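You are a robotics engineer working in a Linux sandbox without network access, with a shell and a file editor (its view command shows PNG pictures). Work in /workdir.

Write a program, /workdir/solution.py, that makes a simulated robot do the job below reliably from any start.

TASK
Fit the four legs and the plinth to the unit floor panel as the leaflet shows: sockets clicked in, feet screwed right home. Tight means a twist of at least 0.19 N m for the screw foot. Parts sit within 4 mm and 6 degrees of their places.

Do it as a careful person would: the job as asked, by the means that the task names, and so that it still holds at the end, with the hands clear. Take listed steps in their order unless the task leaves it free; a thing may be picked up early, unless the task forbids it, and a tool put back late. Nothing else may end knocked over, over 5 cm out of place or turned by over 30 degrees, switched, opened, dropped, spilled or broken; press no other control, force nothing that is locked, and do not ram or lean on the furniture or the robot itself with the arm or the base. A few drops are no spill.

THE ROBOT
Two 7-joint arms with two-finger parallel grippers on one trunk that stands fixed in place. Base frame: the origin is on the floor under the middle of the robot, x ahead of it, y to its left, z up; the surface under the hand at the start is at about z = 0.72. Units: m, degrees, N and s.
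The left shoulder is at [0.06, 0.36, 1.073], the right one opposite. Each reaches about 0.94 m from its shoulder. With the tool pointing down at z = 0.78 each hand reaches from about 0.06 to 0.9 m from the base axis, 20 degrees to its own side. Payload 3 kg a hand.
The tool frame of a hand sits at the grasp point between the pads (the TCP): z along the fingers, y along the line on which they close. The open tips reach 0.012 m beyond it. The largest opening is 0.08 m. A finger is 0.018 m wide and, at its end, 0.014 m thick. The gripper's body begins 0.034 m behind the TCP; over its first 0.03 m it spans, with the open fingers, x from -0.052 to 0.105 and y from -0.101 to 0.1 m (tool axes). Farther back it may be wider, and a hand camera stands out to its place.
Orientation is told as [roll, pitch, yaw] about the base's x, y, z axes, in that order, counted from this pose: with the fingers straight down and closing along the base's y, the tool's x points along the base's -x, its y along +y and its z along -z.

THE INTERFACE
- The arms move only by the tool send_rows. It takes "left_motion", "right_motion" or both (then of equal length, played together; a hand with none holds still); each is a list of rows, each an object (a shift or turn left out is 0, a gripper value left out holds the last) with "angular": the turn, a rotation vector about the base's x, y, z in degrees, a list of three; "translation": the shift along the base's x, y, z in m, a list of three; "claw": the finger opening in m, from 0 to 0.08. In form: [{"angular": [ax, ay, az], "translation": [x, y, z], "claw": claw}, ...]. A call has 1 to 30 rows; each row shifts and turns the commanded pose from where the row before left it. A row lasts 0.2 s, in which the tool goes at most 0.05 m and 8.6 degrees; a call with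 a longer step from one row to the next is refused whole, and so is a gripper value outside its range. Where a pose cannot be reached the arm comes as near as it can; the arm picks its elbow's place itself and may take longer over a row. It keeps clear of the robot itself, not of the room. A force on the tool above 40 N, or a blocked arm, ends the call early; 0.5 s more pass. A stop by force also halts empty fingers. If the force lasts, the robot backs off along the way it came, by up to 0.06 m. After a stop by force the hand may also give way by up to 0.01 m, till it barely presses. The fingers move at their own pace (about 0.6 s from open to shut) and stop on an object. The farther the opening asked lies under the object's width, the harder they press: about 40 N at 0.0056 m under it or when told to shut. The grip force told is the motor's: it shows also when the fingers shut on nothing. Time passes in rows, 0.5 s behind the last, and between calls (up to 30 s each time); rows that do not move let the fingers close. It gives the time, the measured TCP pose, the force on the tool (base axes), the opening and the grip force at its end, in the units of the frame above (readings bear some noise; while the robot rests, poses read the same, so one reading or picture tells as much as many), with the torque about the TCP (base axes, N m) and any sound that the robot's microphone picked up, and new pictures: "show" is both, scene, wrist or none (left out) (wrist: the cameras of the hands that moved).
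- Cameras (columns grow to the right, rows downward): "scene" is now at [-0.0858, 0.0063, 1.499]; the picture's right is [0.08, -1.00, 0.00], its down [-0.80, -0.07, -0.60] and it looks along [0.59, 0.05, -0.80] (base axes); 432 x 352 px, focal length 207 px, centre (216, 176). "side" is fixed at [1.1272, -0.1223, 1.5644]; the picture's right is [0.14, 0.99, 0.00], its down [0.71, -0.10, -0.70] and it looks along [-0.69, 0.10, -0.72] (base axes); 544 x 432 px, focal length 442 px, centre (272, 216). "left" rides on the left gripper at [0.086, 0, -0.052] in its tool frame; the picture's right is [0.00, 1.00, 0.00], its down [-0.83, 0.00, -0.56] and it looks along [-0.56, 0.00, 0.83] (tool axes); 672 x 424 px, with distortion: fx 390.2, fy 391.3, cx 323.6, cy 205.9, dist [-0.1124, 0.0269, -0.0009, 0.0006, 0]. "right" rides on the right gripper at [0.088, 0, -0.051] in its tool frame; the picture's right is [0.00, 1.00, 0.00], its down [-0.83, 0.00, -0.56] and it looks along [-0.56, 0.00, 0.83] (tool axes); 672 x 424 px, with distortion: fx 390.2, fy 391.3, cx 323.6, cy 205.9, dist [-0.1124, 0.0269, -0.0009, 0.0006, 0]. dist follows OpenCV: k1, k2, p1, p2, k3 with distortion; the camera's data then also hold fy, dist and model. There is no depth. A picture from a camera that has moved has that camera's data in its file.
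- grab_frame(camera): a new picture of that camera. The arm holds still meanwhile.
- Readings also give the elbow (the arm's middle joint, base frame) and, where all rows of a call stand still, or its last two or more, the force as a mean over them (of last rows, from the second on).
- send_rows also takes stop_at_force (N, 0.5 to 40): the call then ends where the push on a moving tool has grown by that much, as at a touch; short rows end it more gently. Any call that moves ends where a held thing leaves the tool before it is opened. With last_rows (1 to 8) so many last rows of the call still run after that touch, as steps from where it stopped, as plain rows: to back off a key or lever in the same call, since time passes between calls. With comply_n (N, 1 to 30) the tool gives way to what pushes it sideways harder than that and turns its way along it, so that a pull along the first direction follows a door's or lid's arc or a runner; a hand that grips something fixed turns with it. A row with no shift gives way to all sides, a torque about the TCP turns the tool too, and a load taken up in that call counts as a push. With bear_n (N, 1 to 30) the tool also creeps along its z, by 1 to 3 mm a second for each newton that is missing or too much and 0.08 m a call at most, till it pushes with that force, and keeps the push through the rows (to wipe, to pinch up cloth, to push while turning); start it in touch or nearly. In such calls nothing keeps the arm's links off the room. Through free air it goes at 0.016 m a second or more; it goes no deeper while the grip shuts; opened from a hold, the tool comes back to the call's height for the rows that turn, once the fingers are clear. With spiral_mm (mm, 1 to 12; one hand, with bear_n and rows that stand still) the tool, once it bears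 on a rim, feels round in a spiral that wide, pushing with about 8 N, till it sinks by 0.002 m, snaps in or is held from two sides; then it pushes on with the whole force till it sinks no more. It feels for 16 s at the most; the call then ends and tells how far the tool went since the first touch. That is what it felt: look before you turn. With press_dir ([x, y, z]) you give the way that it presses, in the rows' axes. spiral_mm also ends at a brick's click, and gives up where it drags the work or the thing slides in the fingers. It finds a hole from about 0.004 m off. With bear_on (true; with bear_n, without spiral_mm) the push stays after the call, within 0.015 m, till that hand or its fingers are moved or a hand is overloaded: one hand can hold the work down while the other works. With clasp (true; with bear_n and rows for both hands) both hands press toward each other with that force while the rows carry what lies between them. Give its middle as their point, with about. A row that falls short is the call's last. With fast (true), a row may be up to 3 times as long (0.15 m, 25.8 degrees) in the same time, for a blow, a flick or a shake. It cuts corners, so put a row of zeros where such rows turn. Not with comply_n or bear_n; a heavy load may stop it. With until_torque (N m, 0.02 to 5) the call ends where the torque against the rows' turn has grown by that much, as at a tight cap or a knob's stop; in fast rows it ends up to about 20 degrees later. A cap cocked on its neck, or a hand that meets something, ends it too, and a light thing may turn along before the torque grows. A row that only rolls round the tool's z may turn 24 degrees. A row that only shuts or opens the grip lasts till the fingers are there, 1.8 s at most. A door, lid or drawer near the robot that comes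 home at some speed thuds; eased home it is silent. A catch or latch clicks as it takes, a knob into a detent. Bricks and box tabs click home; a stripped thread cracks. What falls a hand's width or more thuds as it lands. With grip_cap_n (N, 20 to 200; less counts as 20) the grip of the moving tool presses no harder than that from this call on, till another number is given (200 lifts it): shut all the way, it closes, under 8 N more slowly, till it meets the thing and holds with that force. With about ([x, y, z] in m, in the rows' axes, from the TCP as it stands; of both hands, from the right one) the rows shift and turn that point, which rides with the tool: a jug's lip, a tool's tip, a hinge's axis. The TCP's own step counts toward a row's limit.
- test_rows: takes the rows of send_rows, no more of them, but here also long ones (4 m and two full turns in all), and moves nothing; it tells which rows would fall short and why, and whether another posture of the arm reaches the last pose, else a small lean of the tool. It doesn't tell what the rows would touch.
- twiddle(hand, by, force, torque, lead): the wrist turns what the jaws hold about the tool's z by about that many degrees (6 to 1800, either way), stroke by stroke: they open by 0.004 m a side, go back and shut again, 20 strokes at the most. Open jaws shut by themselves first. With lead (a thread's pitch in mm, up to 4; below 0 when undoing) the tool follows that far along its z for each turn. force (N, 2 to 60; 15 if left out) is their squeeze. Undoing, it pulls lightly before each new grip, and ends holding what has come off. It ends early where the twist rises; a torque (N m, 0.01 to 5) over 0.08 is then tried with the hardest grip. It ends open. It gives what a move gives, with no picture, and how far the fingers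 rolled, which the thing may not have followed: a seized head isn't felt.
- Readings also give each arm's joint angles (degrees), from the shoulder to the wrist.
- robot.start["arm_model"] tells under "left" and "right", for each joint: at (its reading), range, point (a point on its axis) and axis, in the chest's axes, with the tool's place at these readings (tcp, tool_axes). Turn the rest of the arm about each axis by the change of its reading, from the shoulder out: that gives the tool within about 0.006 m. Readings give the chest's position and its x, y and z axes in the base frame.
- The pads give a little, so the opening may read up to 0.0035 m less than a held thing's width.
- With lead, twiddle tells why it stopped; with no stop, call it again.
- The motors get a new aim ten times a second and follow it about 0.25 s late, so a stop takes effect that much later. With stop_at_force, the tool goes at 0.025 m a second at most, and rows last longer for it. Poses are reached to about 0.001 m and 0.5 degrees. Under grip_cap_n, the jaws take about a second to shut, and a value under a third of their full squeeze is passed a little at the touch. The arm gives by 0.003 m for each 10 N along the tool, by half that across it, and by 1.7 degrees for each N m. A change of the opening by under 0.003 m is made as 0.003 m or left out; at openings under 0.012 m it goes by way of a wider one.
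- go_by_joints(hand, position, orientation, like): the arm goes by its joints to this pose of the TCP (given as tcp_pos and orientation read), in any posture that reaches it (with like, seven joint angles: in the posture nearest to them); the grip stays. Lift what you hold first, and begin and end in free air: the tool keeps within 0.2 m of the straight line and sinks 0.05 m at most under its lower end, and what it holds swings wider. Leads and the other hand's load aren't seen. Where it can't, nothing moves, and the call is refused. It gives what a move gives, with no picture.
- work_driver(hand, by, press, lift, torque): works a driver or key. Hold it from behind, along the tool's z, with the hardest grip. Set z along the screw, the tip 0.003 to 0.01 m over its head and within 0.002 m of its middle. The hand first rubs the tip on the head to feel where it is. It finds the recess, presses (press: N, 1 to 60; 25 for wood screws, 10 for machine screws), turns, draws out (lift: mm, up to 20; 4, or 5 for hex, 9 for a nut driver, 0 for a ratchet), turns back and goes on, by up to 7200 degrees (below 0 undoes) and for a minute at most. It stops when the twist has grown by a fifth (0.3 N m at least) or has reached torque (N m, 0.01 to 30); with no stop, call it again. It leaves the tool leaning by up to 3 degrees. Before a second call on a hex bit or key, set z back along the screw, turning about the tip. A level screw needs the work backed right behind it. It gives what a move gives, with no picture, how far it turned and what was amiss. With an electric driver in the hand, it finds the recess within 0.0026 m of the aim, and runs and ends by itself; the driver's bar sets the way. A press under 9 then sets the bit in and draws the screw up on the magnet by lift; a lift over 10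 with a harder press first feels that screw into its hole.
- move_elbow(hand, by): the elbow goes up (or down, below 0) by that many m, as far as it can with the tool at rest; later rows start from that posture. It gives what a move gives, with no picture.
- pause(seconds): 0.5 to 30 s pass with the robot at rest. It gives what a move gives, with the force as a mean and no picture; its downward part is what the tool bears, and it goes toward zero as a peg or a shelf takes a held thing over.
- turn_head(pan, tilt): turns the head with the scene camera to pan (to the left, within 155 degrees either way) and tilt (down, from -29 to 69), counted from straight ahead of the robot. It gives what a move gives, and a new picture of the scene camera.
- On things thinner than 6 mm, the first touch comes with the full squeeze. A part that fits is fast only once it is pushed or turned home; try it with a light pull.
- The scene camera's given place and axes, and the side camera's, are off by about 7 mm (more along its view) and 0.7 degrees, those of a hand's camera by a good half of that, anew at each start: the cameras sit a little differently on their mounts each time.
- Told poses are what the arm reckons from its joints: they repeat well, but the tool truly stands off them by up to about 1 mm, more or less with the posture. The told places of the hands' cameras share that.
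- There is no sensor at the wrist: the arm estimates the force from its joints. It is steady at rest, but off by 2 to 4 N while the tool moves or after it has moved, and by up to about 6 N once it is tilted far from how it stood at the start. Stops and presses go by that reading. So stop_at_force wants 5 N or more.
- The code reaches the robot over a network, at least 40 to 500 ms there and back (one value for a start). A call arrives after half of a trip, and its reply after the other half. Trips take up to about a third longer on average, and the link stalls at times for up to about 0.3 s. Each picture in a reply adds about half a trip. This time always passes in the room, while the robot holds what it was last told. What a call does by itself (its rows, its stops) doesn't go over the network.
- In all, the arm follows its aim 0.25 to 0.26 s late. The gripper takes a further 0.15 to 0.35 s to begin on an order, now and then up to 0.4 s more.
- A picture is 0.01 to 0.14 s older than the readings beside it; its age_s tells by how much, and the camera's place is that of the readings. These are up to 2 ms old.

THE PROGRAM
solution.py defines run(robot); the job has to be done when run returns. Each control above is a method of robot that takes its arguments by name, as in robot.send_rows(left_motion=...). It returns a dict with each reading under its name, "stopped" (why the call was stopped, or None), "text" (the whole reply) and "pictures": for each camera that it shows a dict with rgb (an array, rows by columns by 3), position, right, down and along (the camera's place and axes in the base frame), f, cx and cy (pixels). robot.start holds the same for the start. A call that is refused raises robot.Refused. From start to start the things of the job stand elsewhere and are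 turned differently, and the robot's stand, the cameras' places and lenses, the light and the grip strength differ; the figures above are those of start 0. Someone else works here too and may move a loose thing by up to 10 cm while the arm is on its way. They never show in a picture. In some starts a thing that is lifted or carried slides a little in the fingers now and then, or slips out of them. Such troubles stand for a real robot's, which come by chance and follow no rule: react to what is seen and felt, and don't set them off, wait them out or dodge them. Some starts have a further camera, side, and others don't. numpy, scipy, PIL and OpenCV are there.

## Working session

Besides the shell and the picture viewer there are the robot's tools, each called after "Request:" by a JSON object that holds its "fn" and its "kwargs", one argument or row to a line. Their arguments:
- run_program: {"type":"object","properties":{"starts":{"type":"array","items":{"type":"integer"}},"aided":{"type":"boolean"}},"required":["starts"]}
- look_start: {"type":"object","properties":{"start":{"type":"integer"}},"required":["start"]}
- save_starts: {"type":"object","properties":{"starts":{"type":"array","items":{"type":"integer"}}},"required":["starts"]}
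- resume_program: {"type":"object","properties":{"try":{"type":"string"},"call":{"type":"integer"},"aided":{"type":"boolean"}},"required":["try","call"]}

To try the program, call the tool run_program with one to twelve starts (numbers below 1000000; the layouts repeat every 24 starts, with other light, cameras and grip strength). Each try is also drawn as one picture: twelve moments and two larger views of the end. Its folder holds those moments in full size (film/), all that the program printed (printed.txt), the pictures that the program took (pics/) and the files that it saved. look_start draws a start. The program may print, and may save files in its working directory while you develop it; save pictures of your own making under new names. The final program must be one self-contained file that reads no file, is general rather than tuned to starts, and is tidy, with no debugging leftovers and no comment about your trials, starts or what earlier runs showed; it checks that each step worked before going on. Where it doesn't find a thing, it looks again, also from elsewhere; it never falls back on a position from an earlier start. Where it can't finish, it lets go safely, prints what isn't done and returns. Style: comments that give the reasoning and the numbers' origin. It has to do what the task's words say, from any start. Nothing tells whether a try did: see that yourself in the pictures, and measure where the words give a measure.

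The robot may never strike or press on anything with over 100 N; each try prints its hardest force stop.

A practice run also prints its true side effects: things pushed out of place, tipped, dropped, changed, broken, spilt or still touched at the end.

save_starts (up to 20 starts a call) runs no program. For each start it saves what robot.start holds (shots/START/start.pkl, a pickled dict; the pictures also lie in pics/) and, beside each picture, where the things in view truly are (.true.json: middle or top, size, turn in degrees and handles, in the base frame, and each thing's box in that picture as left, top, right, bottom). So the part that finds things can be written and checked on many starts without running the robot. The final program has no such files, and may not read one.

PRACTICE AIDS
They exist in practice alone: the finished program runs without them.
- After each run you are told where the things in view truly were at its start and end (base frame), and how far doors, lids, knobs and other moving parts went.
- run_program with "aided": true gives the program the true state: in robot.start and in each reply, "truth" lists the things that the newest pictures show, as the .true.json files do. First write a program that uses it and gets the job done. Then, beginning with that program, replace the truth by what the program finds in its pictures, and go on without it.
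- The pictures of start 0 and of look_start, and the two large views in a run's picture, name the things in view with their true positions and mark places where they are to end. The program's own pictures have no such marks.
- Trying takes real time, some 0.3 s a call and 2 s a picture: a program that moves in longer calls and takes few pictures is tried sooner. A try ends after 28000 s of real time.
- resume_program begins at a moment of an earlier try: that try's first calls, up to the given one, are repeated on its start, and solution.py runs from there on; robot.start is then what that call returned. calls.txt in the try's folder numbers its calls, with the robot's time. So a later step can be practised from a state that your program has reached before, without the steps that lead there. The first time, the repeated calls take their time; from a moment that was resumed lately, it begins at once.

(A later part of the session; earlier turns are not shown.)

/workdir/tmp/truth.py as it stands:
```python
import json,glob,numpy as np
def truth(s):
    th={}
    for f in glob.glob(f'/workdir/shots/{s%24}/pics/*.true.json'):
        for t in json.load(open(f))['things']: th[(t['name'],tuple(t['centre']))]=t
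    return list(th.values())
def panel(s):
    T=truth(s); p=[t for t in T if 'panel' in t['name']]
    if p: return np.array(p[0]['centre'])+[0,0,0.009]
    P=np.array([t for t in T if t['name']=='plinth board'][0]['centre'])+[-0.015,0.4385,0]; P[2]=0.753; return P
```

```bash
cd /workdir; cat dev/p4a_seeing.py dev/p4b_bench.py
```

```text
# ---------------------------------------------------------- finding parts

# What each material looks like, as (none, full, full, none) bounds on three measures: brightness against
# the picture's light surfaces, warmth (log of red over blue) and greenness.  Wood is about (0.7, 0.3, 0.05),
# the table (0.6, 0.05, 0.15), the floor (0.45, 0.05, 0) and the panel (1, 0, 0).
ANY = (-9, -8, 8, 9)
BLACK = ((-9, -8, 0.22, 0.52), (-9, -8, 0.5, 0.8), (-9, -8, 0.07, 0.14))
LOOKS = {
    "socket": BLACK,
    "tube": BLACK,
    "clip": (ANY, (0.55, 1.0, 8, 9), (-0.6, -0.35, 8, 9)),
    "foot": ((0.12, 0.35, 0.8, 1.0), (-0.5, -0.3, 0.0, 0.25), (-0.15, -0.08, 0.04, 0.11)),
    "plinth": ((0.1, 0.25, 8, 9), (-0.5, -0.3, 0.15, 0.3), (-0.15, -0.08, 0.04, 0.11)),
    "leaflet": ((0.3, 0.6, 8, 9), (-0.5, -0.3, 0.15, 0.3), (-0.15, -0.08, 0.05, 0.12)),
}


def likeness(view, kind):
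    """How much each pixel looks like the kind of thing, from 0 to 1; NaN behind the hand's own fingers."""
    if kind not in view.likenesses:
        behind = view.draw(view.fingers)
        shanks = view.colours[(cv2.erode(behind, np.ones((13, 13))) > 0) & (view.colours.max(2) < 250)]
        shanks = shanks[shanks.sum(1) >= np.median(shanks.sum(1))]
        # The fingers are neutral grey, so they show the camera's colour cast.
        colours = cv2.GaussianBlur(view.colours, (0, 0), 1) / np.median(unit(shanks), 0)
        colours /= np.percentile(colours[..., 1], 90)
        red, green, blue = np.log(colours + 0.06).transpose(2, 0, 1)
        measures = colours.mean(2), red - blue, green - (red + blue) / 2
        like = np.prod([np.interp(measure, bounds, (0, 1, 1, 0)) for measure, bounds in zip(measures, LOOKS[kind])], 0)
        like[cv2.dilate(behind, np.ones((7, 7))) > 0] = np.nan
        like[[0, -1]] = like[:, [0, -1]] = np.nan
        view.likenesses[kind] = like.astype(np.float32)
    return view.likenesses[kind]


def contrast(part, poses, views, reach):
    """For each pose, how much more like the part the pictures are just inside its outline than just outside."""
    points, outward = part.shape.outlines
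    total = np.zeros(len(poses))
    for view in views:
        eyes = np.einsum("nij,ni->nj", poses[:, :3, :3], view.eye - poses[:, :3, 3]) - part.shape.centre
        nearest = np.argmax(eyes @ DIRECTIONS.T, 1)
        # The step inward stays within the thinnest walls, which are 4 mm.
        probes = np.hstack([points[nearest] - min(reach, 3 * MM) * outward[nearest],
                            points[nearest] + reach * outward[nearest]])
        pixels = view.project(probes @ poses[:, :3, :3].transpose(0, 2, 1) + poses[:, None, :3, 3])
        inside, outside = np.hsplit(sample(likeness(view, part.kind), pixels), 2)
        total += np.nan_to_num(inside - outside).mean(1)
    return total / len(views)


def climb(part, poses, views, freedom, frame, keep):
    """Improves the most promising poses by ever smaller random steps; returns them, best first."""
    random = np.random.default_rng(0)
    axes = np.kron(np.eye(2), frame[:3, :3])
    for scale in np.geomspace(1, 0.12, 9):
        reach = max(1.5 * MM, scale * max(freedom[:3]))
        steps = (random.normal(size=(len(poses), 14, 6)) * scale * in_radians(freedom)) @ axes.T
        steps[:, 0] = 0
        tried = twist(np.repeat(poses, 14, 0), steps.reshape(-1, 6), part.shape.centre)
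        scores = contrast(part, tried, views, reach).reshape(-1, 14)
        order = np.argsort(-scores.max(1))[:max(keep, int(len(poses) * 0.65))]
        poses = tried.reshape(-1, 14, 4, 4)[order, scores[order].argmax(1)]
    return poses[:keep]


def in_radians(freedom):
    return np.r_[freedom[:3], np.radians(freedom[3:])]


def visible_edges(body, view, blockers):
    """The numbers of the body's edge points that the picture shows."""
    shape, eye = body.shape, carry(inverse(body.pose), view.eye)
    facing = shape.facing(eye)
    shown = np.flatnonzero((facing == 1) | (facing == 2) & shape.sharp)
    shown = shown[view.shows(view.project(carry(body.pose, shape.points[shown])), 8)]
    shown = shown[~shape.hides(shape.points[shown] + 0.3 * MM * unit(eye - shape.points[shown]), eye)]
    for blocker in [view.fingers, *blockers]:
        shown = shown[~blocker.hides(carry(body.pose, shape.points[shown]), view.eye)]
    return shown


def edge_offsets(view, pixels, normals, reach):
    """How many pixels along each normal the picture's nearest clear edge lies, and how clear it is (0 to 1)."""
    steps = np.arange(-reach - 1, reach + 1.01, 0.5)
    line = pixels[:, None] + steps[:, None] * normals[:, None]
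    along = normals[:, None, ::-1] * (1.5, -1.5)
    profile = sum(sample(view.colours, line + side * along) for side in (-1, 0, 1)) / 3
    slope = np.linalg.norm(profile[:, 2:] - profile[:, :-2], axis=2)
    rows, steps = np.arange(len(pixels)), steps[1:-1]
    peaks = (slope[:, 1:-1] >= slope[:, :-2]) & (slope[:, 1:-1] >= slope[:, 2:])
    # Black on black shows faintly, so an edge is judged against the brightness round it.
    clearness = np.tanh(slope[:, 1:-1] / (8 + 0.1 * profile[:, 2:-2].mean(2))) ** 2 * peaks
    best = np.argmax(clearness * np.exp(-(steps[1:-1] / reach) ** 2), 1)
    before, top, after = (slope[rows, best + k] for k in range(3))
    between = 0.25 * (before - after) / np.minimum(before - 2 * top + after, -1e-6)
    return steps[best + 1] + np.clip(between, -0.25, 0.25), clearness[rows, best]


def refine(body, views, blockers, freedom, frame=np.eye(4), reaches=(4, 3, 2, 2)):
    """Draws the body's edges onto those in the pictures.  Returns the share of its edges that are borne out.

    freedom is how far it may be expected to move: three shifts and three turns along the frame's axes.
    """
    axes = np.kron(np.eye(2), frame[:3, :3]) * in_radians(freedom)
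    shown = [(view, visible_edges(body, view, blockers)) for view in views]
    shown = [(view, numbers) for view, numbers in shown if len(numbers)]
    if sum(len(numbers) for _, numbers in shown) < 12:
        return 0.0
    moved = np.zeros(6)
    for reach in reaches:
        rows = []
        for view, numbers in shown:
            points = carry(body.pose, body.shape.points[numbers])
            pixels = view.project(points)
            rates = np.stack([view.project(points + 0.1 * MM * axis) - pixels for axis in np.eye(3)], 1) / (0.1 * MM)
            tangents = np.einsum("ni,nij->nj", body.shape.tangents[numbers] @ body.pose[:3, :3].T, rates)
            normals = unit(tangents)[:, ::-1] * (-1, 1)
            pull = np.einsum("nij,nj->ni", rates, normals)
            rows.append(np.c_[np.c_[pull, np.cross(points - body.centre, pull)] @ axes,
                              np.transpose(edge_offsets(view, pixels, normals, reach))])
        slopes, offsets, clearness = np.split(np.vstack(rows), (6, 7), 1)
        step = np.zeros(6)
        for _ in range(5):
            # Neighbouring edge points err alike, so each counts as a third of a measurement to one pixel.
            weighted = slopes * clearness / 3 / (1 + ((offsets - slopes @ step[:, None]) / (reach / 3)) ** 2)
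            step = np.linalg.solve(weighted.T @ slopes + np.eye(6), weighted.T @ offsets[:, 0] - moved)
        moved += step
        body.pose = twist(body.pose, axes @ step, body.shape.centre)
    return float(np.mean(clearness * np.exp(-((offsets - slopes @ step[:, None]) / 1.2) ** 2)))


def filling(part, views, blockers):
    """How much the pictures look like the part where they should show it."""
    values = []
    for view in views:
        points = carry(part.pose, part.shape.filling)
        for blocker in blockers:
            points = points[~blocker.hides(points, view.eye)]
        if len(points):
            values.extend(sample(likeness(view, part.kind), view.project(points)[None])[0])
    return float(np.nanmean(values)) if np.isfinite(values).sum() > 10 else np.nan


def showing(views, point):
    """The pictures that have the point in plain view."""
    return [view for view in views
            if view.shows(view.project(point), 25) and not view.fingers.hides(point[None], view.eye)[0]]


def in_sight(part, views, blockers):
    """The pictures in which over a third of the part ought to show."""
    points = carry(part.pose, part.shape.filling)
    return [view for view in showing(views, part.centre)
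            if np.any([blocker.hides(points, view.eye) for blocker in blockers], 0).mean() < 2 / 3]


LOOSE = (5 * MM, 5 * MM, 5 * MM, 12, 12, 12)
SNUG = (2 * MM, 2 * MM, 2 * MM, 3, 3, 3)
CONVINCING = 0.33   # a right fit bears out over half of its edges and is filled; a chance one comes to about 0.2


def quality(part, views, blockers, freedom=SNUG, frame=np.eye(4), **options):
    """Refines the part's pose, and rates the fit from 0 to 1."""
    return refine(part, views, blockers, freedom, frame, **options) * np.nan_to_num(filling(part, views, blockers))


def best_fit(part, poses, views, blockers, freedom=LOOSE, frame=np.eye(4), keep=3):
    """Moves the part to the best fit near any of the poses, and returns the fit's quality."""
    fits = []
    for pose in climb(part, np.array(poses), views, freedom, frame, keep):
        part.pose = pose
        fits.append((quality(part, views, blockers, freedom, frame), part.pose))
    rating, part.pose = max(fits, key=lambda fit: fit[0])
    return rating


def search(kind, middle, views, blockers):
    """The best fit of a part that lies any way up about the point, as (quality, part)."""
    part = Part(kind, np.eye(4))
    poses = np.tile(np.eye(4), (2500, 1, 1))
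    poses[:, :3, :3] = Rotation.random(len(poses), 0).as_matrix()
    poses[:, :3, 3] = middle - poses[:, :3, :3] @ part.shape.filling.mean(0)
    promising = np.argsort(-contrast(part, poses, views, 6 * MM))[:60]
    if best_fit(part, poses[promising], views, blockers, keep=6) < CONVINCING / 2:
        return 0.0, part
    return polish(part, views, blockers), part


def polish(part, views, blockers):
    """Gets a fit out of a false minimum, such as a tube slid along itself, by starting again all round it."""
    offers = [part.pose @ shift(z=step * MM) for step in (0, -16, -8, 8, 16)]
    offers += [part.pose @ turn(Z, degrees) for degrees in (45, 90, 180, 270)]
    offers += [twist(part.pose, np.r_[0, 0, 0, sign * axis], part.shape.centre)
               for sign in (-0.2, 0.2) for axis in part.pose[:3, :3].T]
    fits = []
    for part.pose in offers:
        fits.append((quality(part, views, blockers, LOOSE), part.pose))
    part.pose = max(fits, key=lambda fit: fit[0])[1]
    return quality(part, views, blockers)


def unexplained(kind, views, scene):
    """Middles of the lumps of space that look like the kind in all pictures and are no known thing; largest first."""
    cell = 6 * MM
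    grid = np.stack(np.mgrid[-0.21:0.42:cell, -0.62:0.51:cell, TABLE + 4 * MM:0.11:cell], -1)
    points = carry(scene.bench, grid.reshape(-1, 3)).astype(np.float32)
    seen, total = np.zeros((2, len(points)))
    for view in views:
        like = likeness(view, kind).copy()
        for part in scene.parts:
            like[cv2.dilate(view.draw(part), np.ones((5, 5))) > 0] = np.nan
        values = sample(like, view.project(points).reshape(len(grid), -1, 2)).ravel()
        seen += np.isfinite(values)
        total += np.nan_to_num(values)
    solid = np.flatnonzero((seen >= 2) & (total > 0.7 * seen))
    for body in scene.bodies():
        solid = solid[body.shape.distance(carry(inverse(body.pose), points[solid])) > 2 * MM]
    # Space that few pictures vouch for may be a chance line-up of different things.
    points, weights = points[solid], (total[solid] - 1) ** 2
    while len(points) >= 15:
        tree = cKDTree(points)
        some = points[::max(1, len(points) // 2000)]
        middle = some[np.argmax([weights[near].sum() for near in tree.query_ball_point(some, 15 * MM)])]
        for _ in range(4):
            near = tree.query_ball_point(middle, SHAPES[kind].radius)
            middle = np.average(points[near], 0, weights[near])
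        yield middle
        points, weights = np.delete(points, near, 0), np.delete(weights, near)


def take_stock(scene, views):
    """Brings the scene's loose parts up to date with new pictures."""
    def accept(rating, part):
        if rating > CONVINCING and all(part.clearance(other) > -4 * MM for other in scene.parts):
            scene.parts.append(part)

    for part in [part for part in scene.parts if part.place is None]:
        witnesses = in_sight(part, views, scene.bodies([part]))
        if len(witnesses) >= 2:
            scene.parts.remove(part)
            accept(quality(part, witnesses, scene.bodies()), part)
    for kind in ("plinth", "tube", "socket", "foot"):
        for part in (Part(kind, scene.bench @ slot) for slot in SLOTS[kind]):
            if scene.missing(kind) and len(showing(views, part.centre)) >= 2:
                accept(quality(part, showing(views, part.centre), scene.bodies()), part)
    for kind in ("clip", "socket", "tube", "foot"):
        for middle in itertools.islice(unexplained(kind, views, scene), 8 if scene.missing(kind) else 0):
            if len(showing(views, middle)) >= 2:
                accept(*search(kind, middle, showing(views, middle), scene.bodies()))
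            if not scene.missing(kind):
                break


def find_upright(scene, kind, views, middle, reach):
    """The best fit of a big thing that stands within reach of a pose, turned by up to 25 degrees."""
    thing = Part(kind, middle)
    steps = np.random.default_rng(0).uniform(-1, 1, (1500, 6)) * in_radians((reach, reach, 0, 0, 0, 25))
    poses = twist(np.tile(middle, (len(steps), 1, 1)), steps, thing.shape.centre)
    promising = np.argsort(-contrast(thing, poses, views, 15 * MM))[:20]
    return best_fit(thing, poses[promising], views, scene.bodies(), (15 * MM, 15 * MM, 0, 0, 0, 4)), thing


# ------------------------------------------------- the panel and the cameras

def find_panel(view):
    """The panel's rough pose, from the scene picture laid flat and matched to a sketch of the jig."""
    cell = 6 * MM
    xs, ys = np.arange(-0.3, 1.5, cell), np.arange(-0.9, 1.0, cell)
    plan = np.stack(np.meshgrid(xs, ys, [PANEL_TOP], indexing="ij"), -1)[:, :, 0]
    flat = sample(view.colours, view.project(plan))
    reach = np.arange(-80, 81) * cell
    around = np.stack(np.meshgrid(reach, reach, [0.0], indexing="ij"), -1)[:, :, 0]
    matches = []
    for yaw in range(-90, 90, 3):
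        x, y, _ = np.abs(carry(turn(Z, -yaw), around) / MM).transpose(2, 0, 1)
        # White panel on a wooden board on a green table; the racks' ends are left out.
        sketch = np.select([((x < 132) & (y < 230))[..., None], (x < 170)[..., None]],
                           [(1.0, 1.0, 1.0), (0.9, 0.8, 0.6)], (0.55, 0.68, 0.5)).astype(np.float32)
        counts = ((x < 205) & (y < 275)).astype(np.float32)
        match = np.nan_to_num(cv2.matchTemplate(flat, sketch, cv2.TM_CCOEFF_NORMED, mask=counts), posinf=0, neginf=0)
        i, j = np.unravel_index(match.argmax(), match.shape)
        matches.append((match[i, j], yaw, plan[i + 80, j + 80]))
    quality, yaw, middle = max(matches, key=lambda match: match[0])
    if quality < 0.5:
        return None

    def stripe(pose):
        """The bluest line along the edge that the pose takes for the front."""
        band = np.stack(np.meshgrid(np.arange(-100, 101, 5), np.arange(-250, -200, 3), [0]), -1)[:, :, 0] * MM
        colours = sample(view.colours, view.project(carry(pose, band)))
        return (colours[..., 2] - colours[..., 0]).mean(1).max()

    return max((at(middle, turn(Z, yaw + half)) for half in (0, 180)), key=stripe)


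def dark_spots(view):
    """The middles of small, round, dark spots on a bright ground."""
    grey = view.colours[..., 2]
    ground = cv2.morphologyEx(cv2.GaussianBlur(grey, (0, 0), 1), cv2.MORPH_CLOSE, np.ones((31, 31), np.uint8))
    depth = 1 - grey / np.maximum(ground, 1)
    labels, _ = ndimage.label((depth > 0.25) & (ground > 0.6 * np.percentile(grey, 95)))
    spots = []
    for label, (rows, columns) in enumerate(ndimage.find_objects(labels), 1):
        height, width = rows.stop - rows.start, columns.stop - columns.start
        area = np.sum(labels[rows, columns] == label)
        if not (25 < area < 600 and area > 0.6 * width * height and max(width, height) < 2 * min(width, height)):
            continue
        # Counting only up to a shallow depth keeps a lit wall of the hole from pulling the middle aside.
        weights = np.clip((depth - 0.12) / 0.25, 0, 1) * cv2.dilate(np.uint8(labels == label), np.ones((5, 5)))
        spots.append(ndimage.center_of_mass(weights)[::-1])
    spots = np.reshape(spots, (-1, 2))
    return spots[view.shows(spots, 12)]


def pair_up(expected, spots, slack):
    """Rows of (hole, spot), under the common shift of up to slack pixels that pairs the most of them."""
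    apart = spots[None] - expected[:, None]
    best, best_worth = np.zeros((0, 2), int), 1.0
    for common in apart[np.linalg.norm(apart, axis=2) < slack]:
        pairs = np.argwhere(np.linalg.norm(apart - common, axis=2) < 3 + slack / 5)
        worth = len(pairs) - np.linalg.norm(common) / slack
        if worth > best_worth:
            best, best_worth = pairs, worth
    return best


def calibrate(views, bench):
    """How a hand camera sits on its mount, and where the panel is: whatever best explains the holes seen."""
    spots = [dark_spots(view) for view in views]

    def unpack(values):
        return twist(np.eye(4), values[:6], np.zeros(3)), twist(bench, np.insert(values[6:], 3, (0, 0)), np.zeros(3))

    def expected(values):
        mount, panel = unpack(values)
        return [view.project(carry(panel, HOLES), view.told @ mount) for view in views]

    def misses(values, pairings):
        return np.concatenate([(holes[pairs[:, 0]] - seen[pairs[:, 1]]).ravel()
                               for holes, seen, pairs in zip(expected(values), spots, pairings)])

    values = np.zeros(10)
    for slack in (60, 8):
        pairings = [pair_up(holes, seen, slack) for holes, seen in zip(expected(values), spots)]
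        if sum(len(pairs) >= 3 for pairs in pairings) < 5:
            return None
        fit = least_squares(misses, values, args=(pairings,), loss="cauchy", f_scale=slack / 12, x_scale=MM)
        values = fit.x
    return unpack(values) if np.median(np.abs(fit.fun)) < 1 else None
```

```bash
cd /workdir; cat dev/p5_kin.py dev/p6_arm.py
```

```text
# ------------------------------------------------------------- kinematics

def spin(axis, radians, vectors):
    """The vectors turned about one axis, each by its own angle."""
    along = (vectors @ axis)[..., None] * axis
    return (along + np.cos(radians)[..., None] * (vectors - along)
            + np.sin(radians)[..., None] * np.cross(axis, vectors))


def swing(axis, start, end):
    """The angle about the axis that takes start to end."""
    return np.arctan2(np.cross(start, end) @ axis, np.sum(start * end, -1) - (start @ axis) * (end @ axis))


def two_swings(outer, inner, start, end):
    """Both pairs of angles that take start to end, about inner and then about outer.

    The two axes meet at a right angle.  The pairs lie along a new first axis; NaN where there is none.
    """
    a, b = end @ outer, start @ inner
    rest = np.sum(start * start, -1) - a * a - b * b
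    across = np.multiply.outer([1, -1], np.sqrt(np.where(rest > -1e-9, np.abs(rest), np.nan)))
    between = a[..., None] * outer + b[..., None] * inner + across[..., None] * np.cross(outer, inner)
    return swing(outer, between, end), swing(inner, start, between)


class Kinematics:
    """One arm, from the robot's own model of its joints.

    Joints 1 to 3 meet at the shoulder and joints 5 and 6 at the wrist, so for a
    chosen joint 7 the six others follow in closed form.
    """

    def __init__(self, start, hand):
        model = start["arm_model"][hand]
        chest = shift(*start["chest position"])
        chest[:3, :3] = np.transpose(start["chest axes"])
        self.zero = np.array(model["at"], float)
        self.low, self.high = np.transpose(model["range"])
        self.points = carry(chest, model["point"])
        self.axes = unit(np.array(model["axis"]) @ chest[:3, :3].T)
        self.tool = shift(*model["tcp"])
        self.tool[:3, :3] = Rotation.from_matrix(np.transpose(model["tool_axes"])).as_matrix()
        self.tool = chest @ self.tool
        self.shoulder, self.elbow, self.wrist = self.points[[1, 3, 5]]
        # The forearm passes the wrist on one side of joint 6; a mirrored arm has its axes reversed.
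        bulge = 0.07 * self.axes[5] * np.sign(self.axes[4] @ (self.wrist - self.elbow))
        line = np.linspace(self.elbow, self.wrist, 7)
        self.balls = np.vstack([line, line[4:] + np.outer((0.7, 0.9, 1), bulge)])

    def link(self, joints, count=7):
        """How the link behind the first count joints has moved from the model's posture."""
        moved = np.eye(4)
        for point, axis, change in list(zip(self.points, self.axes, joints - self.zero))[:count]:
            step = turn(axis, change)
            moved = moved @ at(point - step[:3, :3] @ point, step)
        return moved

    def tool_pose(self, joints):
        return self.link(joints) @ self.tool

    def forearm(self, joints):
        """The middles of balls that enclose the forearm, from the elbow to the wrist."""
        return carry(self.link(joints, 5), self.balls)

    def postures(self, pose, margin=4.0):
        """Joint angles, one row each, that reach the pose with margin degrees left at every joint."""
        w = self.axes
        last = np.radians(np.arange(self.low[6], self.high[6], 3.0) - self.zero[6])
        motion = pose @ inverse(self.tool)
        # The shoulder as the wrist sees it, which joints 1 to 3 do not change.
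        seen = spin(w[6], last, carry(inverse(motion), self.shoulder) - self.points[6]) + self.points[6] - self.wrist
        upper, lower = self.shoulder - self.elbow, self.wrist - self.elbow
        a, b = np.linalg.norm(upper), np.linalg.norm(lower)
        cosine = (a * a + b * b - np.sum(seen * seen, 1)) / (2 * a * b)
        last, seen, cosine = (v[np.abs(cosine) < 1] for v in (last, seen, cosine))
        opening = swing(w[3], upper, lower)
        bend = np.sign(opening) * np.arccos(cosine) - opening
        fifth, sixth = two_swings(w[4], w[5], seen, spin(w[3], -bend, upper) - lower)

        def by_shoulder(vector):
            for axis, radians in ((w[3], bend), (w[4], fifth), (w[5], sixth), (w[6], last)):
                vector = spin(axis, -radians, vector)
            return vector @ motion[:3, :3].T

        first, second = two_swings(w[0], w[1], w[2], by_shoulder(w[2]))
        third = swing(w[2], w[1], spin(w[1], -second, spin(w[0], -first, by_shoulder(w[1]))))
        changes = np.stack(np.broadcast_arrays(first, second, third, bend, fifth, sixth, last), -1)
        joints = (np.degrees(changes).reshape(-1, 7) + self.zero - self.low) % 360 + self.low
        return joints[np.all((joints > self.low + margin) & (joints < self.high - margin), 1)]


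# ------------------------------------------------------------------- arms

ROW = 0.2           # s
BRISK = 0.10        # m/s, away from things
GENTLE = 0.025      # m/s; the arm stops 0.25 s late and yields 3.3 N/mm, so a touch gains about 20 N at most
SPARE = 20 * MM     # the room that a move by joints leaves round everything


def awkwardness(joints, kinematics):
    """Low for postures with the elbow up, the forearm untwisted and all joints far from their stops."""
    room = np.minimum(joints - kinematics.low, kinematics.high - joints)
    return (joints[..., 2] / 70) ** 2 + (joints[..., 4] / 110) ** 2 + np.sum(np.maximum(0, 1 - room / 30) ** 2, -1)


class Arm:
    """One arm with its hand and camera: its readings, its moves, and the part that it holds."""

    def __init__(self, robot, hand, scene):
        self.robot, self.hand, self.scene = robot, hand, scene
        self.kinematics = Kinematics(robot.start, hand)
        self.load = self.hold = None        # the part in the fingers, and its pose in the tool frame
        self.width = 0.0                    # the opening with which it was taken
        self.clicked = False                # whether it has been heard to snap in
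        self.note(robot.start)
        self.camera = inverse(self.pose) @ View(robot.start["pictures"][hand]).told
        self.mount = np.eye(4)
        self.bench = None                   # the panel's pose by this arm's own reckoning
        # Beside its own shoulder and well above the bench, the hand is out of the other's way and of sight.
        shoulder = self.kinematics.shoulder
        self.side = np.sign(shoulder[1])
        self.rest = at(shoulder + (0.29, 0.17 * self.side, 0.03), tool_axes())

    def note(self, reply):
        self.pose = at(reply[f"{self.hand}_tcp_pos"], tool_axes(*reply[f"{self.hand}_orientation"]))
        self.joints = np.array(reply[f"{self.hand}_joint angles"], float)
        self.opening = reply[f"{self.hand}_grip_width"]
        if self.load:
            self.clicked |= "heard: snap" in reply["text"]
            self.load.pose = self.pose @ self.hold
        return reply

    # -- what is possible

    def posture(self, pose, like=None):
        """The easiest joint angles for a pose, or those nearest to like; None if it is out of reach."""
        options = self.kinematics.postures(pose)
        if not len(options):
            return None
        cost = awkwardness(options, self.kinematics)
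        if like is not None:
            nearest = options[np.argmin(0.05 * cost + np.sum(((options - like) / 60) ** 2, 1))]
            return nearest if np.abs(nearest - like).max() < 60 else None
        options = options[np.argsort(cost + np.sum(((options - self.joints) / 400) ** 2, 1))]
        while len(options):
            if self.forearm_room(options[0], self.scene.fixtures) > SPARE / 2:
                return options[0]
            options = options[np.abs(options - options[0]).max(1) > 15]
        return None

    def forearm_room(self, joints, others):
        balls = self.kinematics.forearm(joints)
        return min((other.distance(balls, FOREARM_RADIUS + AMPLE) - FOREARM_RADIUS for other in others), default=AMPLE)

    def clearance(self, pose, joints, opening, but=(), load=None):
        """The narrowest gap between this arm (with a load, as shape and hold) and the things around it."""
        own = [Body(HAND, pose), fingers(pose, opening)] + ([Body(load[0], pose @ load[1])] if load else [])
        others = self.scene.bodies(but) + [Body(HAND, arm.pose) for arm in self.scene.arms if arm is not self]
        return min(self.forearm_room(joints, others), *(body.clearance(other) for body in own for other in others))

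    def room_at(self, joints):
        """The clearance in a posture, with the fingers and their load as they are now."""
        load = (self.load.shape, self.hold) if self.load else None
        return self.clearance(self.kinematics.tool_pose(joints), joints, self.opening, [self.load], load)

    def sweep_is_free(self, start, end, margin):
        """Whether all joints may turn evenly from one posture to the other."""
        steps = np.linspace(start, end, 2 + int(np.abs(end - start).sum() / 6))
        path = np.array([self.kinematics.tool_pose(joints)[:3, 3] for joints in steps])
        # The robot refuses a path that sinks 0.05 m or strays 0.2 m.
        if path[:, 2].min() < min(path[0, 2], path[-1, 2]) - 0.04:
            return False
        if np.linalg.norm(path - np.linspace(path[0], path[-1], len(path)), axis=1).max() > 0.17:
            return False
        return all(self.room_at(joints) >= margin for joints in steps[1:-1])

    def routes(self, goal):
        """Free ways to a posture, as lists of postures: the straight one, then over ever higher points."""
        def raised(joints):
            pose = self.kinematics.tool_pose(joints)
            inward = unit((self.kinematics.shoulder - pose[:3, 3]) * (1, 1, 0))
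            tries = ((self.posture(shift(*(rise * Z + back * inward)) @ pose, joints) for back in (0, 0.6 * rise))
                     for rise in (0.04, 0.09, 0.16))
            return [[]] + [[found] for pair in tries for found in [q for q in pair if q is not None][:1]]

        margin = min(SPARE, 0.7 * self.room_at(self.joints), 0.7 * self.room_at(goal))
        free = functools.cache(lambda a, b: self.sweep_is_free(np.array(a), np.array(b), margin))
        ends = sorted(itertools.product(enumerate(raised(self.joints)), enumerate(raised(goal))),
                      key=lambda pair: pair[0][0] + pair[1][0])
        halfway = (self.joints + goal) / 2
        upright = self.posture(at(self.kinematics.shoulder + (0.4, -0.15 * self.side, 0.03), tool_axes()))
        for middle in [[]] + raised(halfway)[1:] + [[upright]]:
            for (_, up), (_, down) in ends:
                route = [tuple(joints) for joints in [self.joints] + up + middle + down + [goal]]
                if all(free(*leg) for leg in itertools.pairwise(route)):
                    yield np.array(route[1:])

    # -- moving

    def travel(self, pose, joints=None):
        """Goes through free air to a pose."""
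        joints = self.posture(pose) if joints is None else joints
        if joints is None:
            raise Setback(f"the {self.hand} hand cannot reach that far")
        for route in itertools.islice(self.routes(joints), 4):
            try:
                for via in route[:-1]:
                    self.swing_to(self.kinematics.tool_pose(via), via)
                return self.swing_to(pose, joints)
            except self.robot.Refused:
                continue
        raise Setback(f"the {self.hand} hand found no free way")

    def swing_to(self, pose, joints):
        orientation = Rotation.from_matrix((pose @ inverse(tool_axes()))[:3, :3]).as_euler("xyz", degrees=True)
        reply = self.note(self.robot.go_by_joints(hand=self.hand, position=pose[:3, 3].tolist(),
                                                  orientation=orientation.tolist(), like=joints.tolist()))
        self.check(reply)

    def check(self, reply):
        self.check_load()
        if reply["stopped"]:
            raise Setback(f"the {self.hand} hand was stopped: {reply['stopped']}")

    def send(self, rows, **options):
        for first in range(0, len(rows), 30):
            reply = self.note(self.robot.send_rows(**{f"{self.hand}_motion": rows[first:first + 30]}, **options))
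            if reply["stopped"]:
                break
        return reply

    def glide(self, pose, speed, **options):
        """Goes straight to a pose.  Counting from the measured pose takes up what the arm lagged before."""
        distance, degrees = gap(self.pose, pose)
        count = 1 + int(max(distance / (speed * ROW), degrees / 5))
        row = {"translation": ((pose - self.pose)[:3, 3] / count).tolist(),
               "angular": (turn_between(self.pose, pose) / count).tolist()}
        return self.send([row] * count, **options)

    def feel(self, pose, speed=GENTLE, force=10):
        """Goes straight toward a pose, but stops at a touch.  Returns whether it got there."""
        stopped = self.glide(pose, speed, stop_at_force=force)["stopped"]
        self.check_load()
        return not stopped

    def home_in(self, pose, way, stages):
        """Comes to a pose along a way, in stages that end so many mm short of it.

        The joints lag by about a millimetre, against their motion.  Each stage takes up the lag of the
        one before, and as no joint turns back, it then stays taken up.
        """
        return all(self.feel(shift(*(-short * MM * way)) @ pose, force=8) for short in stages)

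    def claw(self, opening, **options):
        return self.send([{"claw": float(np.clip(opening, 0, 0.08))}], **options)

    def check_load(self):
        if self.load and self.opening < self.width - 5 * MM:
            raise Setback(f"the {self.load.kind} slipped out of the {self.hand} hand")

    def park(self):
        if gap(self.pose, self.rest)[0] > 0.02:
            self.travel(self.rest)

    # -- looking

    def picture(self):
        view = View(self.robot.grab_frame(camera=self.hand)["pictures"][self.hand], self.mount)
        view.fingers = fingers(view.told @ inverse(self.camera), self.opening)
        return view

    def look(self, target, distance, roll, pitch, yaw):
        """A picture with the target in its middle, or None if the hand cannot get there.

        The yaw counts from the line from the shoulder to the target.  Where that is too far, the hand
        leans outward along that line, which brings the wrist nearer.
        """
        outward = target - self.kinematics.shoulder
        bearing = turn(Z, np.degrees(np.arctan2(outward[1], outward[0])))
        for lean in (0, 10, 20, 30, -15):
            axes = bearing @ turn(Y, -lean) @ tool_axes(roll, pitch, yaw)
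            pose = at(target - carry(axes @ self.camera @ self.mount, distance * Z), axes)
            joints = self.posture(pose)
            if joints is not None and self.room_at(joints) >= SPARE and next(self.routes(joints), None) is not None:
                self.travel(pose, joints)
                return self.picture()
        return None
```

```bash
cd /workdir; cat dev/p7_plan.py; cat dev/tail_dev.py dev/lib.py
```

```text
# ------------------------------------------------------------------ grips

Grip = collections.namedtuple("Grip", "pose width cost")    # the tool's pose in the part's frame
Reach = collections.namedtuple("Reach", "cost opening behind above")    # the last two are postures
Plan = collections.namedtuple("Plan", "cost arm part grip source target take put")      # two of Reach

STAND_OFF = 70 * MM     # from this far behind a grip, the part is in the middle of the hand camera's picture
LIFT = 50 * MM          # clears the deepest rack, the feet's (28 mm)
# How far above its place a part first meets what takes it: peg length, collar depth, the tube above
# the collar, stem length, and the height of a clip's tab.
ENTRY = {"socket": 12 * MM, "tube": 24 * MM, "clip": 88 * MM, "foot": 28 * MM, "plinth": 19 * MM}
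HOVER = 28 * MM         # above that, the part is measured in the hand


def grip_choices(kind):
    """Rows of (turn about the part's z, lean about the closing line, x and z of the TCP, width, cost); mm."""
    all_round = range(0, 360, 15)
    for lean in range(-165, 181, 15):
        cos, sin = np.abs([np.cos(np.radians(lean)), np.sin(np.radians(lean))])
        corner = 12 * cos + 9 * sin     # how far the fingertips reach beyond the TCP, along the part's z
        if kind == "socket":
            # By the collar, just clear of the flange; across its short way only beside the ribs.
            yield from ((about, lean, 0, 19.5 + corner, 39.8, 0) for about in (90, 270))
            yield from ((about, lean, x, 19.5 + corner, 39.8, 2) for about in (0, 180) for x in (-17, -13, 13, 17))
            if abs(lean) > 90:
                yield from ((about, lean, 0, 14.6, 55.4, 3) for about in (0, 180))     # upside down: by the flange
        elif kind == "tube":
            yield from ((about, lean, 0, 88, 27, 0) for about in all_round if abs(lean) <= 75)
            # A lying tube is taken wherever there is room.
            yield from ((about, lean + half, 0, z, 27.6 if z < 45 else 27, 0.5) for about in all_round[::6]
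                        for z in (14, 32, 56, 74, 96) for half in (0, 7.5) if 30 <= abs(lean) <= 135)
        elif kind == "clip" and abs(lean) <= 90:
            # Far enough out for the palm (19 mm thick, 34 mm behind the TCP) to pass beside the tube.
            out = max(0, 18 + 19 * cos - 34 * sin) * np.sign(lean) * (abs(lean) >= 30)
            yield from ((about, lean, out, 3.5 + corner, 37.6, 0) for about in (0, 180))
            yield from ((about, lean, 0, 3.5 + corner, 56.5, 1) for about in (90, 270))
        elif kind == "foot":
            by_disc = abs(lean) <= 90
            yield from ((about, lean, 0, 46, 55, 0) if by_disc else (about, lean, 0, 26 - corner, 17.8, 1)
                        for about in all_round)
        elif kind == "plinth" and abs(lean) <= 45:
            yield from ((about, lean, 0, 114, 16, 0) for about in (0, 180))


@functools.cache
def grips(kind):
    """All ways to hold a kind of part in which only the pads touch it."""
    part, found = Body(SHAPES[kind], np.eye(4)), []
    # Holding a part nearer the fingertips costs more; it is for where there is no room for a full grip.
    for (about, lean, x, z, width, cost), back in itertools.product(grip_choices(kind), (0, 4, 8)):
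        pose = turn(Z, about) @ at((x * MM, 0, z * MM), tool_axes(pitch=lean)) @ shift(z=-back * MM)
        if kind == "clip" and width > 50:
            pose = shift(x=9.5 * MM) @ pose     # midway between the ring's back and the tab
        if kind == "foot" and back:
            continue
        if fingers(pose, (width + 4) * MM).clearance(part) > MM and Body(HAND, pose).clearance(part) > 2 * MM:
            found += [Grip(side @ pose, width * MM, cost + back / 4)
                      for side in (SYMMETRIES[kind] if kind == "clip" else [np.eye(4)])]
    return found


@functools.cache
def grip_table(kind):
    """The grips' poses, costs, and the corners of the hand's body, counterweight and camera in the part's frame."""
    poses = np.array([grip.pose for grip in grips(kind)])
    corners = np.vstack([solid.corners for solid in HAND.solids[:3]])
    return poses, np.array([grip.cost for grip in grips(kind)]), np.array([carry(pose, corners) for pose in poses])


def lying(kind, tilt):
    """The part tilted about its x, with its lowest point at z = 0 and its middle over the origin."""
    shape, pose = SHAPES[kind], turn(X, tilt)
    return shift(*-carry(pose, shape.centre)[:2], -carry(pose, shape.corners)[:, 2].min()) @ pose


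# Tilts at which a part can be set down, each with the tilt at which it then comes to rest: a socket
# on its pegs and the flange's edge or on its side, a foot on its stem or on stem and rim.
RESTS = {"socket": [(24, 24), (50, 24), (105, 105)], "tube": [(0, 0), (90, 90)], "clip": [(0, 0), (180, 180)],
         "foot": [(0, 0), (64, 64), (90, 64), (180, 180)], "plinth": [(0, 0)]}
STATIONS = [shift(x * MM, y * MM) for x in (0, -70, 70) for y in (15, -50, 80)]     # between the legs


def strain(arm, kind, poses):
    """Quick lower bounds on the cost of holding a part: a row for each of its poses, a column for each grip.

    They are low for a hand that points down, and infinite out of reach.
    """
    grip_poses, costs, corners = grip_table(kind)
    poses = np.array(poses)
    tools = poses[:, None] @ grip_poses
    tilt = np.degrees(np.arccos(np.clip(-tools[..., 2, 2], -1, 1)))
    roll = np.degrees(np.arcsin(np.clip(np.abs(tools[..., 2, 1]), 0, 1)))
    # The last joint lies 0.21 m behind the TCP and gets 0.81 m from the shoulder at the most.
    span = np.linalg.norm(tools[..., :3, 3] - 0.21 * tools[..., :3, 2] - arm.kinematics.shoulder, axis=-1)
    # Hardly anywhere is there room for the hand to hang much lower than the part.
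    height = (corners @ poses[:, 2, :3].T).min(1) - (SHAPES[kind].corners @ poses[:, 2, :3].T).min(0)
    cost = costs / 2 + (tilt / 35) ** 2 + (roll / 25) ** 2 + np.maximum(0, (span - 0.72) / 0.07) ** 2
    return np.where((tilt < 68) & (roll < 45) & (span < 0.81) & (height.T > -15 * MM), cost, np.inf)


def alike(kind, pose):
    return [pose @ same for same in SYMMETRIES[kind]]


class Planner:
    """Finds the easiest hand and grip to take a part from where it lies to a target, in the scene as it is."""

    def __init__(self, scene, margin):
        self.scene, self.margin = scene, margin
        self.reaches = {}

    def reach(self, arm, part, pose, width, rise):
        """How the hand comes to a tool pose and leaves it, along its fingers and straight up; None if it cannot."""
        key = arm, part, np.round(pose, 4).tobytes(), width, rise
        if key not in self.reaches:
            self.reaches[key] = self._reach(arm, part, pose, width, rise)
        return self.reaches[key]

    def _reach(self, arm, part, pose, width, rise):
        joints = arm.posture(pose)
        if joints is None:
            return None
        for opening in (min(width + spare * MM, 0.08) for spare in (22, 10)):
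            room = arm.clearance(pose, joints, opening, [part])
            if room > self.margin:
                break
        else:
            return None
        postures = []
        for end in (pose @ shift(z=-STAND_OFF), shift(z=rise) @ pose):
            postures.append(arm.posture(end, joints))
            if postures[-1] is None or np.abs(postures[-1] - joints).max() > 30:
                return None
            for share in (0.25, 0.5, 1):
                between = pose + share * (end - pose)
                room = min(room, arm.clearance(between, joints + share * (postures[-1] - joints), opening, [part]))
        if room <= self.margin:
            return None
        cost = awkwardness(joints, arm.kinematics) + 2 * max(0, 1 - room / (14 * MM)) + (opening < width + 15 * MM)
        return Reach(cost, opening, *postures)

    def transfer(self, sources, target, rise, effort=400):
        """The cheapest plan that takes one of the sources, which are (part, pose), to the target."""
        kind = sources[0][0].kind
        offers, targets = [], alike(kind, target)
        for arm, (part, source) in itertools.product(self.scene.arms, sources):
            bounds = strain(arm, kind, [source]) + strain(arm, kind, targets)
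            offers += [(bounds[t, g], arm, part, source, targets[t], grips(kind)[g])
                       for t, g in np.argwhere(np.isfinite(bounds))]
        best, tried = None, len(self.reaches)
        for bound, arm, part, source, target, grip in sorted(offers, key=lambda offer: offer[0]):
            # Once there is a plan, a better one is worth only a little more searching.
            if len(self.reaches) > tried + (effort / 3 if best else effort) or best and bound > best.cost - 0.3:
                break
            take = self.reach(arm, part, source @ grip.pose, grip.width, LIFT)
            put = take and self.reach(arm, part, target @ grip.pose, grip.width, rise)
            if put and (best is None or bound + take.cost + put.cost < best.cost):
                best = Plan(bound + take.cost + put.cost, arm, part, grip, source, target, take, put)
        return best

    def by_the_panel(self, sources, place):
        """A plan that sets a part down on the panel, so that it can be fitted from there or at least lies better."""
        kind, arms = sources[0][0].kind, self.scene.arms
        takes = [[strain(arm, kind, [source])[0] for arm in arms] for _, source in sources]
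        fits = [strain(arm, kind, alike(kind, place)).min(0) for arm in arms]
        offers = []
        for station, yaw, (tilt, rest) in itertools.product(STATIONS, range(0, 360, 30), RESTS[kind]):
            down, settled = (self.scene.bench @ station @ turn(Z, yaw) @ lying(kind, a) for a in (tilt, rest))
            puts = [strain(arm, kind, alike(kind, down)).min(0) for arm in arms]
            onward = np.min(np.add(fits, [strain(arm, kind, [settled])[0] for arm in arms]))
            for (part, source), take in zip(sources, takes):
                cost = np.min(np.add(take, puts)) + (tilt != rest) + 10 * np.linalg.norm(station[:3, 3])
                # Even if it cannot be fitted from there, it helps to right a part or to get it into the open.
                righted = angle(source[:3, 2], Z) - rest
                helps = righted > 30 or gap(source, self.scene.bench)[0] > 0.2
                if np.isfinite(cost) and (np.isfinite(onward) or helps):
                    offers.append((cost + min(onward, 50 - righted / 10), part, source, down, settled, helps))
        plans, fallback = [], None
        for _, part, source, down, settled, helps in sorted(offers, key=lambda offer: offer[0])[:200]:
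            if not is_vacant(self.scene, part, down):
                continue
            first = self.transfer([(part, source)], down, LIFT, effort=80)
            second = first and self.transfer([(part, settled)], place, ENTRY[kind] + HOVER, effort=80)
            if second:
                plans.append(first._replace(cost=first.cost + second.cost))
            elif helps:
                fallback = fallback or first
            if len(plans) == 6:
                break
        return min(plans, key=lambda plan: plan.cost, default=fallback)


def squared_up(part):
    """The part's pose; a round foot is turned about itself so that its y is level and grips can be too."""
    if part.kind != "foot":
        return part.pose
    return part.pose @ turn(Z, np.degrees(np.arctan2(part.pose[2, 1], part.pose[2, 0])))




# ======== development tail
import pickle,time,os,sys,traceback,json
np.set_printoptions(precision=1,suppress=True,linewidth=200)
CFG=json.load(open('/workdir/dev/cfg.json'))
class Spy:
    def __init__(s,robot,start,n=0):
        s.r=robot; s.Refused=robot.Refused; s.start=start; s.n=n; s.truth=[]; s.t=0; s.f=open('log.txt','w',buffering=1); s.t0=time.time(); s.pic=None
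    def log(s,*a): print('%4d %4.0fs'%(s.n,s.t),*a,file=s.f)
    def __getattr__(s,k):
        def call(**kw):
            s.n+=1
            if time.time()-s.t0>CFG.get('limit',1e9): raise TimeoutError('dev limit')
            try: r=getattr(s.r,k)(**kw)
            except s.Refused as e: s.log('REFUSED',k,str(e)[:300]); raise
            s.t=r.get('t',s.t)
            if k=='grab_frame': s.truth=r.get('truth') or []; s.pic=r['pictures'][kw['camera']]
            h=[l for l in r['text'].split('\n') if 'heard' in l]
            st=(r.get('stopped') or '').split('): ')[-1]
            if 'spiral_mm' in kw: s.log('    . spiral',[l[-40:] for l in r['text'].split('\n') if 'first touch' in l],st[:60],h or '')
            elif 'until_torque' in kw: s.log('    . stroke',len(kw.get('left_motion') or kw['right_motion']),st[:30],[(r[x+'_torque'][2],r[x+'_ft_force'][2]) for x in HANDS if x+'_motion' in kw],h or '')
            elif st and 'by as much as was asked' not in st or h: s.log('    .',k,st[:110],h or '')
            if k=='test_rows' and 'every row' not in r['text']: s.log('    . test',r['text'][:200])
            return r
        return call
def err(part):
    c=[t for t in SPY.truth if part.kind in t['name'].split() and not(part.kind=='plinth' and 'clip' in t['name'])]
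    if not c: return ''
    t=min(c,key=lambda t:np.linalg.norm(np.array(t['centre'])-part.centre))
    return 'err%s tilt %.0f/%s'%((part.centre-t['centre'])*1000,angle(part.pose[:3,2],Z),t['tilt'])
def wrap(cls,name,after=None,before=None):
    f=getattr(cls,name)
    def g(*a,**k):
        if before: before(*a,**k)
        r=f(*a,**k)
        if after: after(r,*a,**k)
        return r
    setattr(cls,name,g)
def dump_view(tag,view,bodies,arm=None):
    if CFG.get('views'):
        pickle.dump(dict(pic=SPY.pic,pose=view.pose,told=view.told,fingers=view.fingers.pose,opening=max(view.fingers.shape.solids[3].corners[:,1].min()*2,0),
            bodies=[(b.kind,b.pose) for b in bodies],others=[(b.kind,b.pose) for b in JOB.scene.parts],bench=JOB.scene.bench,truth=SPY.truth),open('v%04d_%s.pkl'%(SPY.n,tag),'wb'))
_quality=quality; _depth=[0]
def quality(part,views,blockers,*a,**k):
    before=part.pose; r=_quality(part,views,blockers,*a,**k)
    if k.get('reaches')==CLOSE_UP:
        who=sys._getframe(1).f_code.co_name
        SPY.log('  ',who,part.kind,'q%.2f'%r,'moved',(part.centre-carry(before,part.shape.centre))*1000,turn_between(before,part.pose),err(part)); dump_view(who,views[0],[part,Part(part.kind,before)])
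    return r
def state(job):
    sc=job.scene
    return dict(n=SPY.n,start={k:v for k,v in SPY.start.items()},bench=sc.bench,leaflet=sc.fixtures[1].pose,
        parts=[(p.kind,p.pose,None if p.place is None else [i for i,q in enumerate(PLACES[p.kind]) if q is p.place][0]) for p in sc.parts],arms=[(a.mount,a.bench) for a in sc.arms])
def before_fit(job,kind,place):
    i=[i for i,q in enumerate(PLACES[kind]) if q is place][0]
    SPY.log('== FIT',kind,i,'real %.0f'%(time.time()-SPY.t0)); pickle.dump(state(job),open('state_%s%d.pkl'%(kind,i),'wb'))
    if CFG.get('stop')==kind: raise Setback('dev stop')
wrap(Job,'fit',before=before_fit)
def after_choose(r,job,kind,place):
    p,d=r
    SPY.log('  plan',*(['none'] if not p else [p.arm.hand,'direct' if d else 'VIA','from',carry(inverse(job.scene.bench),p.part.centre)*1000,'tilt %.0f'%angle(p.source[:3,2],Z),
        'tool %.0f/%.0f'%tuple(angle((q@p.grip.pose)[:3,2],-Z) for q in(p.source,p.target)),'c%.1f'%p.cost,'w%.0f'%(p.grip.width*1000)]))
wrap(Job,'choose',after_choose)
wrap(Fitter,'sight',lambda r,f,arm,view,kind,place:SPY.log('   sight',(r-arm.bench@place)[:3,3]*1000,'hold',arm.hold[:3,3]*1000))
wrap(Fitter,'take',lambda r,f,plan:SPY.log('   taken w%.1f'%(plan.arm.opening*1000)))
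def after_feel(r,arm,pose,speed=GENTLE,force=10):
    if speed<0.01: SPY.log('   lowered',r,(arm.pose-pose)[:3,3]*1000,turn_between(pose,arm.pose))
wrap(Arm,'feel',after_feel)
wrap(Arm,'home_in',lambda r,arm,pose,way,st:SPY.log('   homed',r,((arm.pose-pose)[:3,3]+st[-1]*MM*way)*1000,turn_between(pose,arm.pose)))
wrap(Fitter,'let_in',lambda r,f,arm,target,pecks:SPY.log('   let_in',arm.load.kind,r,len(pecks),(arm.load.pose-target)[:3,3]*1000,turn_between(target,arm.load.pose)))
wrap(Fitter,'click',lambda r,f,arm:SPY.log('   click',r))
wrap(Fitter,'tighten',lambda r,f,arm:SPY.log('   tighten',r))
wrap(Fitter,'stroke_choices',lambda r,f,foot:SPY.log('   strokes',[(c[0],c[1].hand,round(angle(c[2].pose[:3,2],-Z))) for c in r]))
for _n in('survey','look_round','get_bearings'):
    wrap(Lookout,_n,lambda r,l,*a,_n=_n:SPY.log('  ',_n,'missing',{k:l.scene.missing(k) for k in COUNTS if l.scene.missing(k)}))
_print=print
def print(*a,**k):
    if 'file' not in k: SPY.log('!!',*a)
    if 'file' in k or not CFG.get('quiet'): _print(*a,**k)
_run=run
def run(robot):
    global SPY,JOB
    st=None
    if 'arm_model' not in robot.start or CFG.get('resume'): st=pickle.load(open('/workdir/'+CFG['resume'],'rb'))
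    SPY=Spy(robot,st['start'] if st else robot.start,st['n'] if st else 0)
    def remember(r,job,_): 
        global JOB; JOB=job
    wrap(Job,'__init__',remember)
    if st:
        def restore(l):
            sc=l.scene; sc.bench=st['bench']; sc.fixtures=[Body(JIG,sc.bench),Part('leaflet',st['leaflet'])]
            for k,pose,i in st['parts']:
                p=Part(k,pose); p.place=None if i is None else PLACES[k][i]; sc.parts.append(p)
            for a,(m,b) in zip(sc.arms,st['arms']): a.mount,a.bench=m,b; a.note(robot.start)
        Lookout.get_bearings=restore
    try: _run(SPY)
    except Exception: SPY.log(traceback.format_exc()); _print(traceback.format_exc()[-120:])
    _print('fitted',sum(p.place is not None for p in JOB.scene.parts),'calls',SPY.n,'t',round(SPY.t),'real',round(time.time()-SPY.t0),'cpu',round(time.process_time()))
import sys,pickle,glob,time,os
sys.path.insert(0,'/workdir/tmp')
for _f in sorted(glob.glob('/workdir/dev/p[0-9]*.py')): exec(compile(open(_f).read(),_f,'exec'))
import truth as TR
np.set_printoptions(precision=2,suppress=True,linewidth=170)
def data(s,keep=None):
    f=sorted(glob.glob(f'/workdir/runs/01[234]_start{s}/data.pkl'))[-1]; d=pickle.load(open(f,'rb')); d['views']={}
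    for h in HANDS:
        m,b,cam=d[h]; vs=[]
        for i,pic in d['sur_'+h]:
            if keep and i not in keep: continue
            v=View(pic,m); v.fingers=fingers(v.told@inverse(cam),0.08); v.i=i; vs.append(v)
        d['views'][h]=vs
    d['bench']=d['left'][1]
    return d
def mont(ims,cols,name,sc=1.0):
    ims=[cv2.resize(np.ascontiguousarray(i if i.ndim==3 else np.dstack([i]*3)),None,fx=sc,fy=sc,interpolation=cv2.INTER_AREA if sc<1 else cv2.INTER_CUBIC) for i in ims]
    while len(ims)%cols: ims.append(ims[0]*0)
    cv2.imwrite(name,np.vstack([np.hstack(ims[i:i+cols]) for i in range(0,len(ims),cols)])[...,::-1])
HAVE=(0,2,3,4,5,7,8,9,11,12,13,16)

def draw_edges(v,bodies,blockers=(),sc=1.0):
    im=cv2.resize(((v.rgb/255.)**0.7*255).astype(np.uint8),None,fx=sc,fy=sc,interpolation=cv2.INTER_CUBIC)
    for b in bodies:
        for p in v.project(carry(b.pose,b.shape.points[visible_edges(b,v,[o for o in blockers if o is not b])])):
            cv2.circle(im,tuple(np.round(((p+.5)*sc-.5)*16).astype(int)),12,(255,0,255),-1,cv2.LINE_AA,4)
    return im
def tilt(p): return round(float(angle(p.pose[:3,2],Z)))
def match(p,T):
    c=[t for t in T if p.kind in t['name'].split() and not(p.kind=='plinth' and 'clip' in t['name'])]
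    t=min(c,key=lambda t:np.linalg.norm(np.array(t['centre'])-p.centre)); return (p.centre-t['centre'])*1000,t['tilt']
def scene_of(s):
    b,L,ps=pickle.load(open(f'/workdir/tmp/scene{s}.pkl','rb')); sc=Scene(); sc.bench=b; sc.fixtures=[Body(JIG,b),Part('leaflet',L)]; sc.parts=[Part(*p) for p in ps]; return sc
def crops(p,views,blockers,half=70,sc=2):
    out=[]
    for v in views:
        im=draw_edges(v,[p],blockers,sc); c=v.project(p.centre)*sc
        out.append(cv2.getRectSubPix(im,(2*half*sc,2*half*sc),(float(c[0]),float(c[1]))))
    return out
class FakeRobot:
    class Refused(Exception): pass
    def __init__(s,n): s.start=pickle.load(open(f'/workdir/shots/{n}/start.pkl','rb'))
def fake_arms(sc,n):
    r=FakeRobot(n); sc.arms=[Arm(r,h,sc) for h in HANDS]
    for a in sc.arms: a.pose=a.rest; a.joints=a.posture(a.rest)
def ttilt(p): return round(float(angle(p[:3,2],-Z)))
def load_view(f):
    d=pickle.load(open(f,'rb')); v=View(d['pic']); v.pose=d['pose']; v.fingers=fingers(d['fingers'],d['opening']); v.d=d; v.tool=d['fingers']
    v.parts=[Part(*b) for b in d['bodies']]; v.others=[Part(*b) for b in d['others']]; return v
def load_state(f):
    st=pickle.load(open(f,'rb')); sc=Scene(); sc.bench=st['bench']; sc.fixtures=[Body(JIG,sc.bench),Part('leaflet',st['leaflet'])]
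    for k,pose,i in st['parts']:
        p=Part(k,pose); p.place=None if i is None else PLACES[k][i]; sc.parts.append(p)
    class R:
        start=st['start']
        class Refused(Exception): pass
    job=Job(R); sc.arms=job.scene.arms; job.scene=job.lookout.scene=job.fitter.scene=sc
    for a,(m,b) in zip(sc.arms,st['arms']): a.mount,a.bench,a.scene=m,b,sc; a.pose=a.rest; a.joints=a.posture(a.rest)
    return job
```

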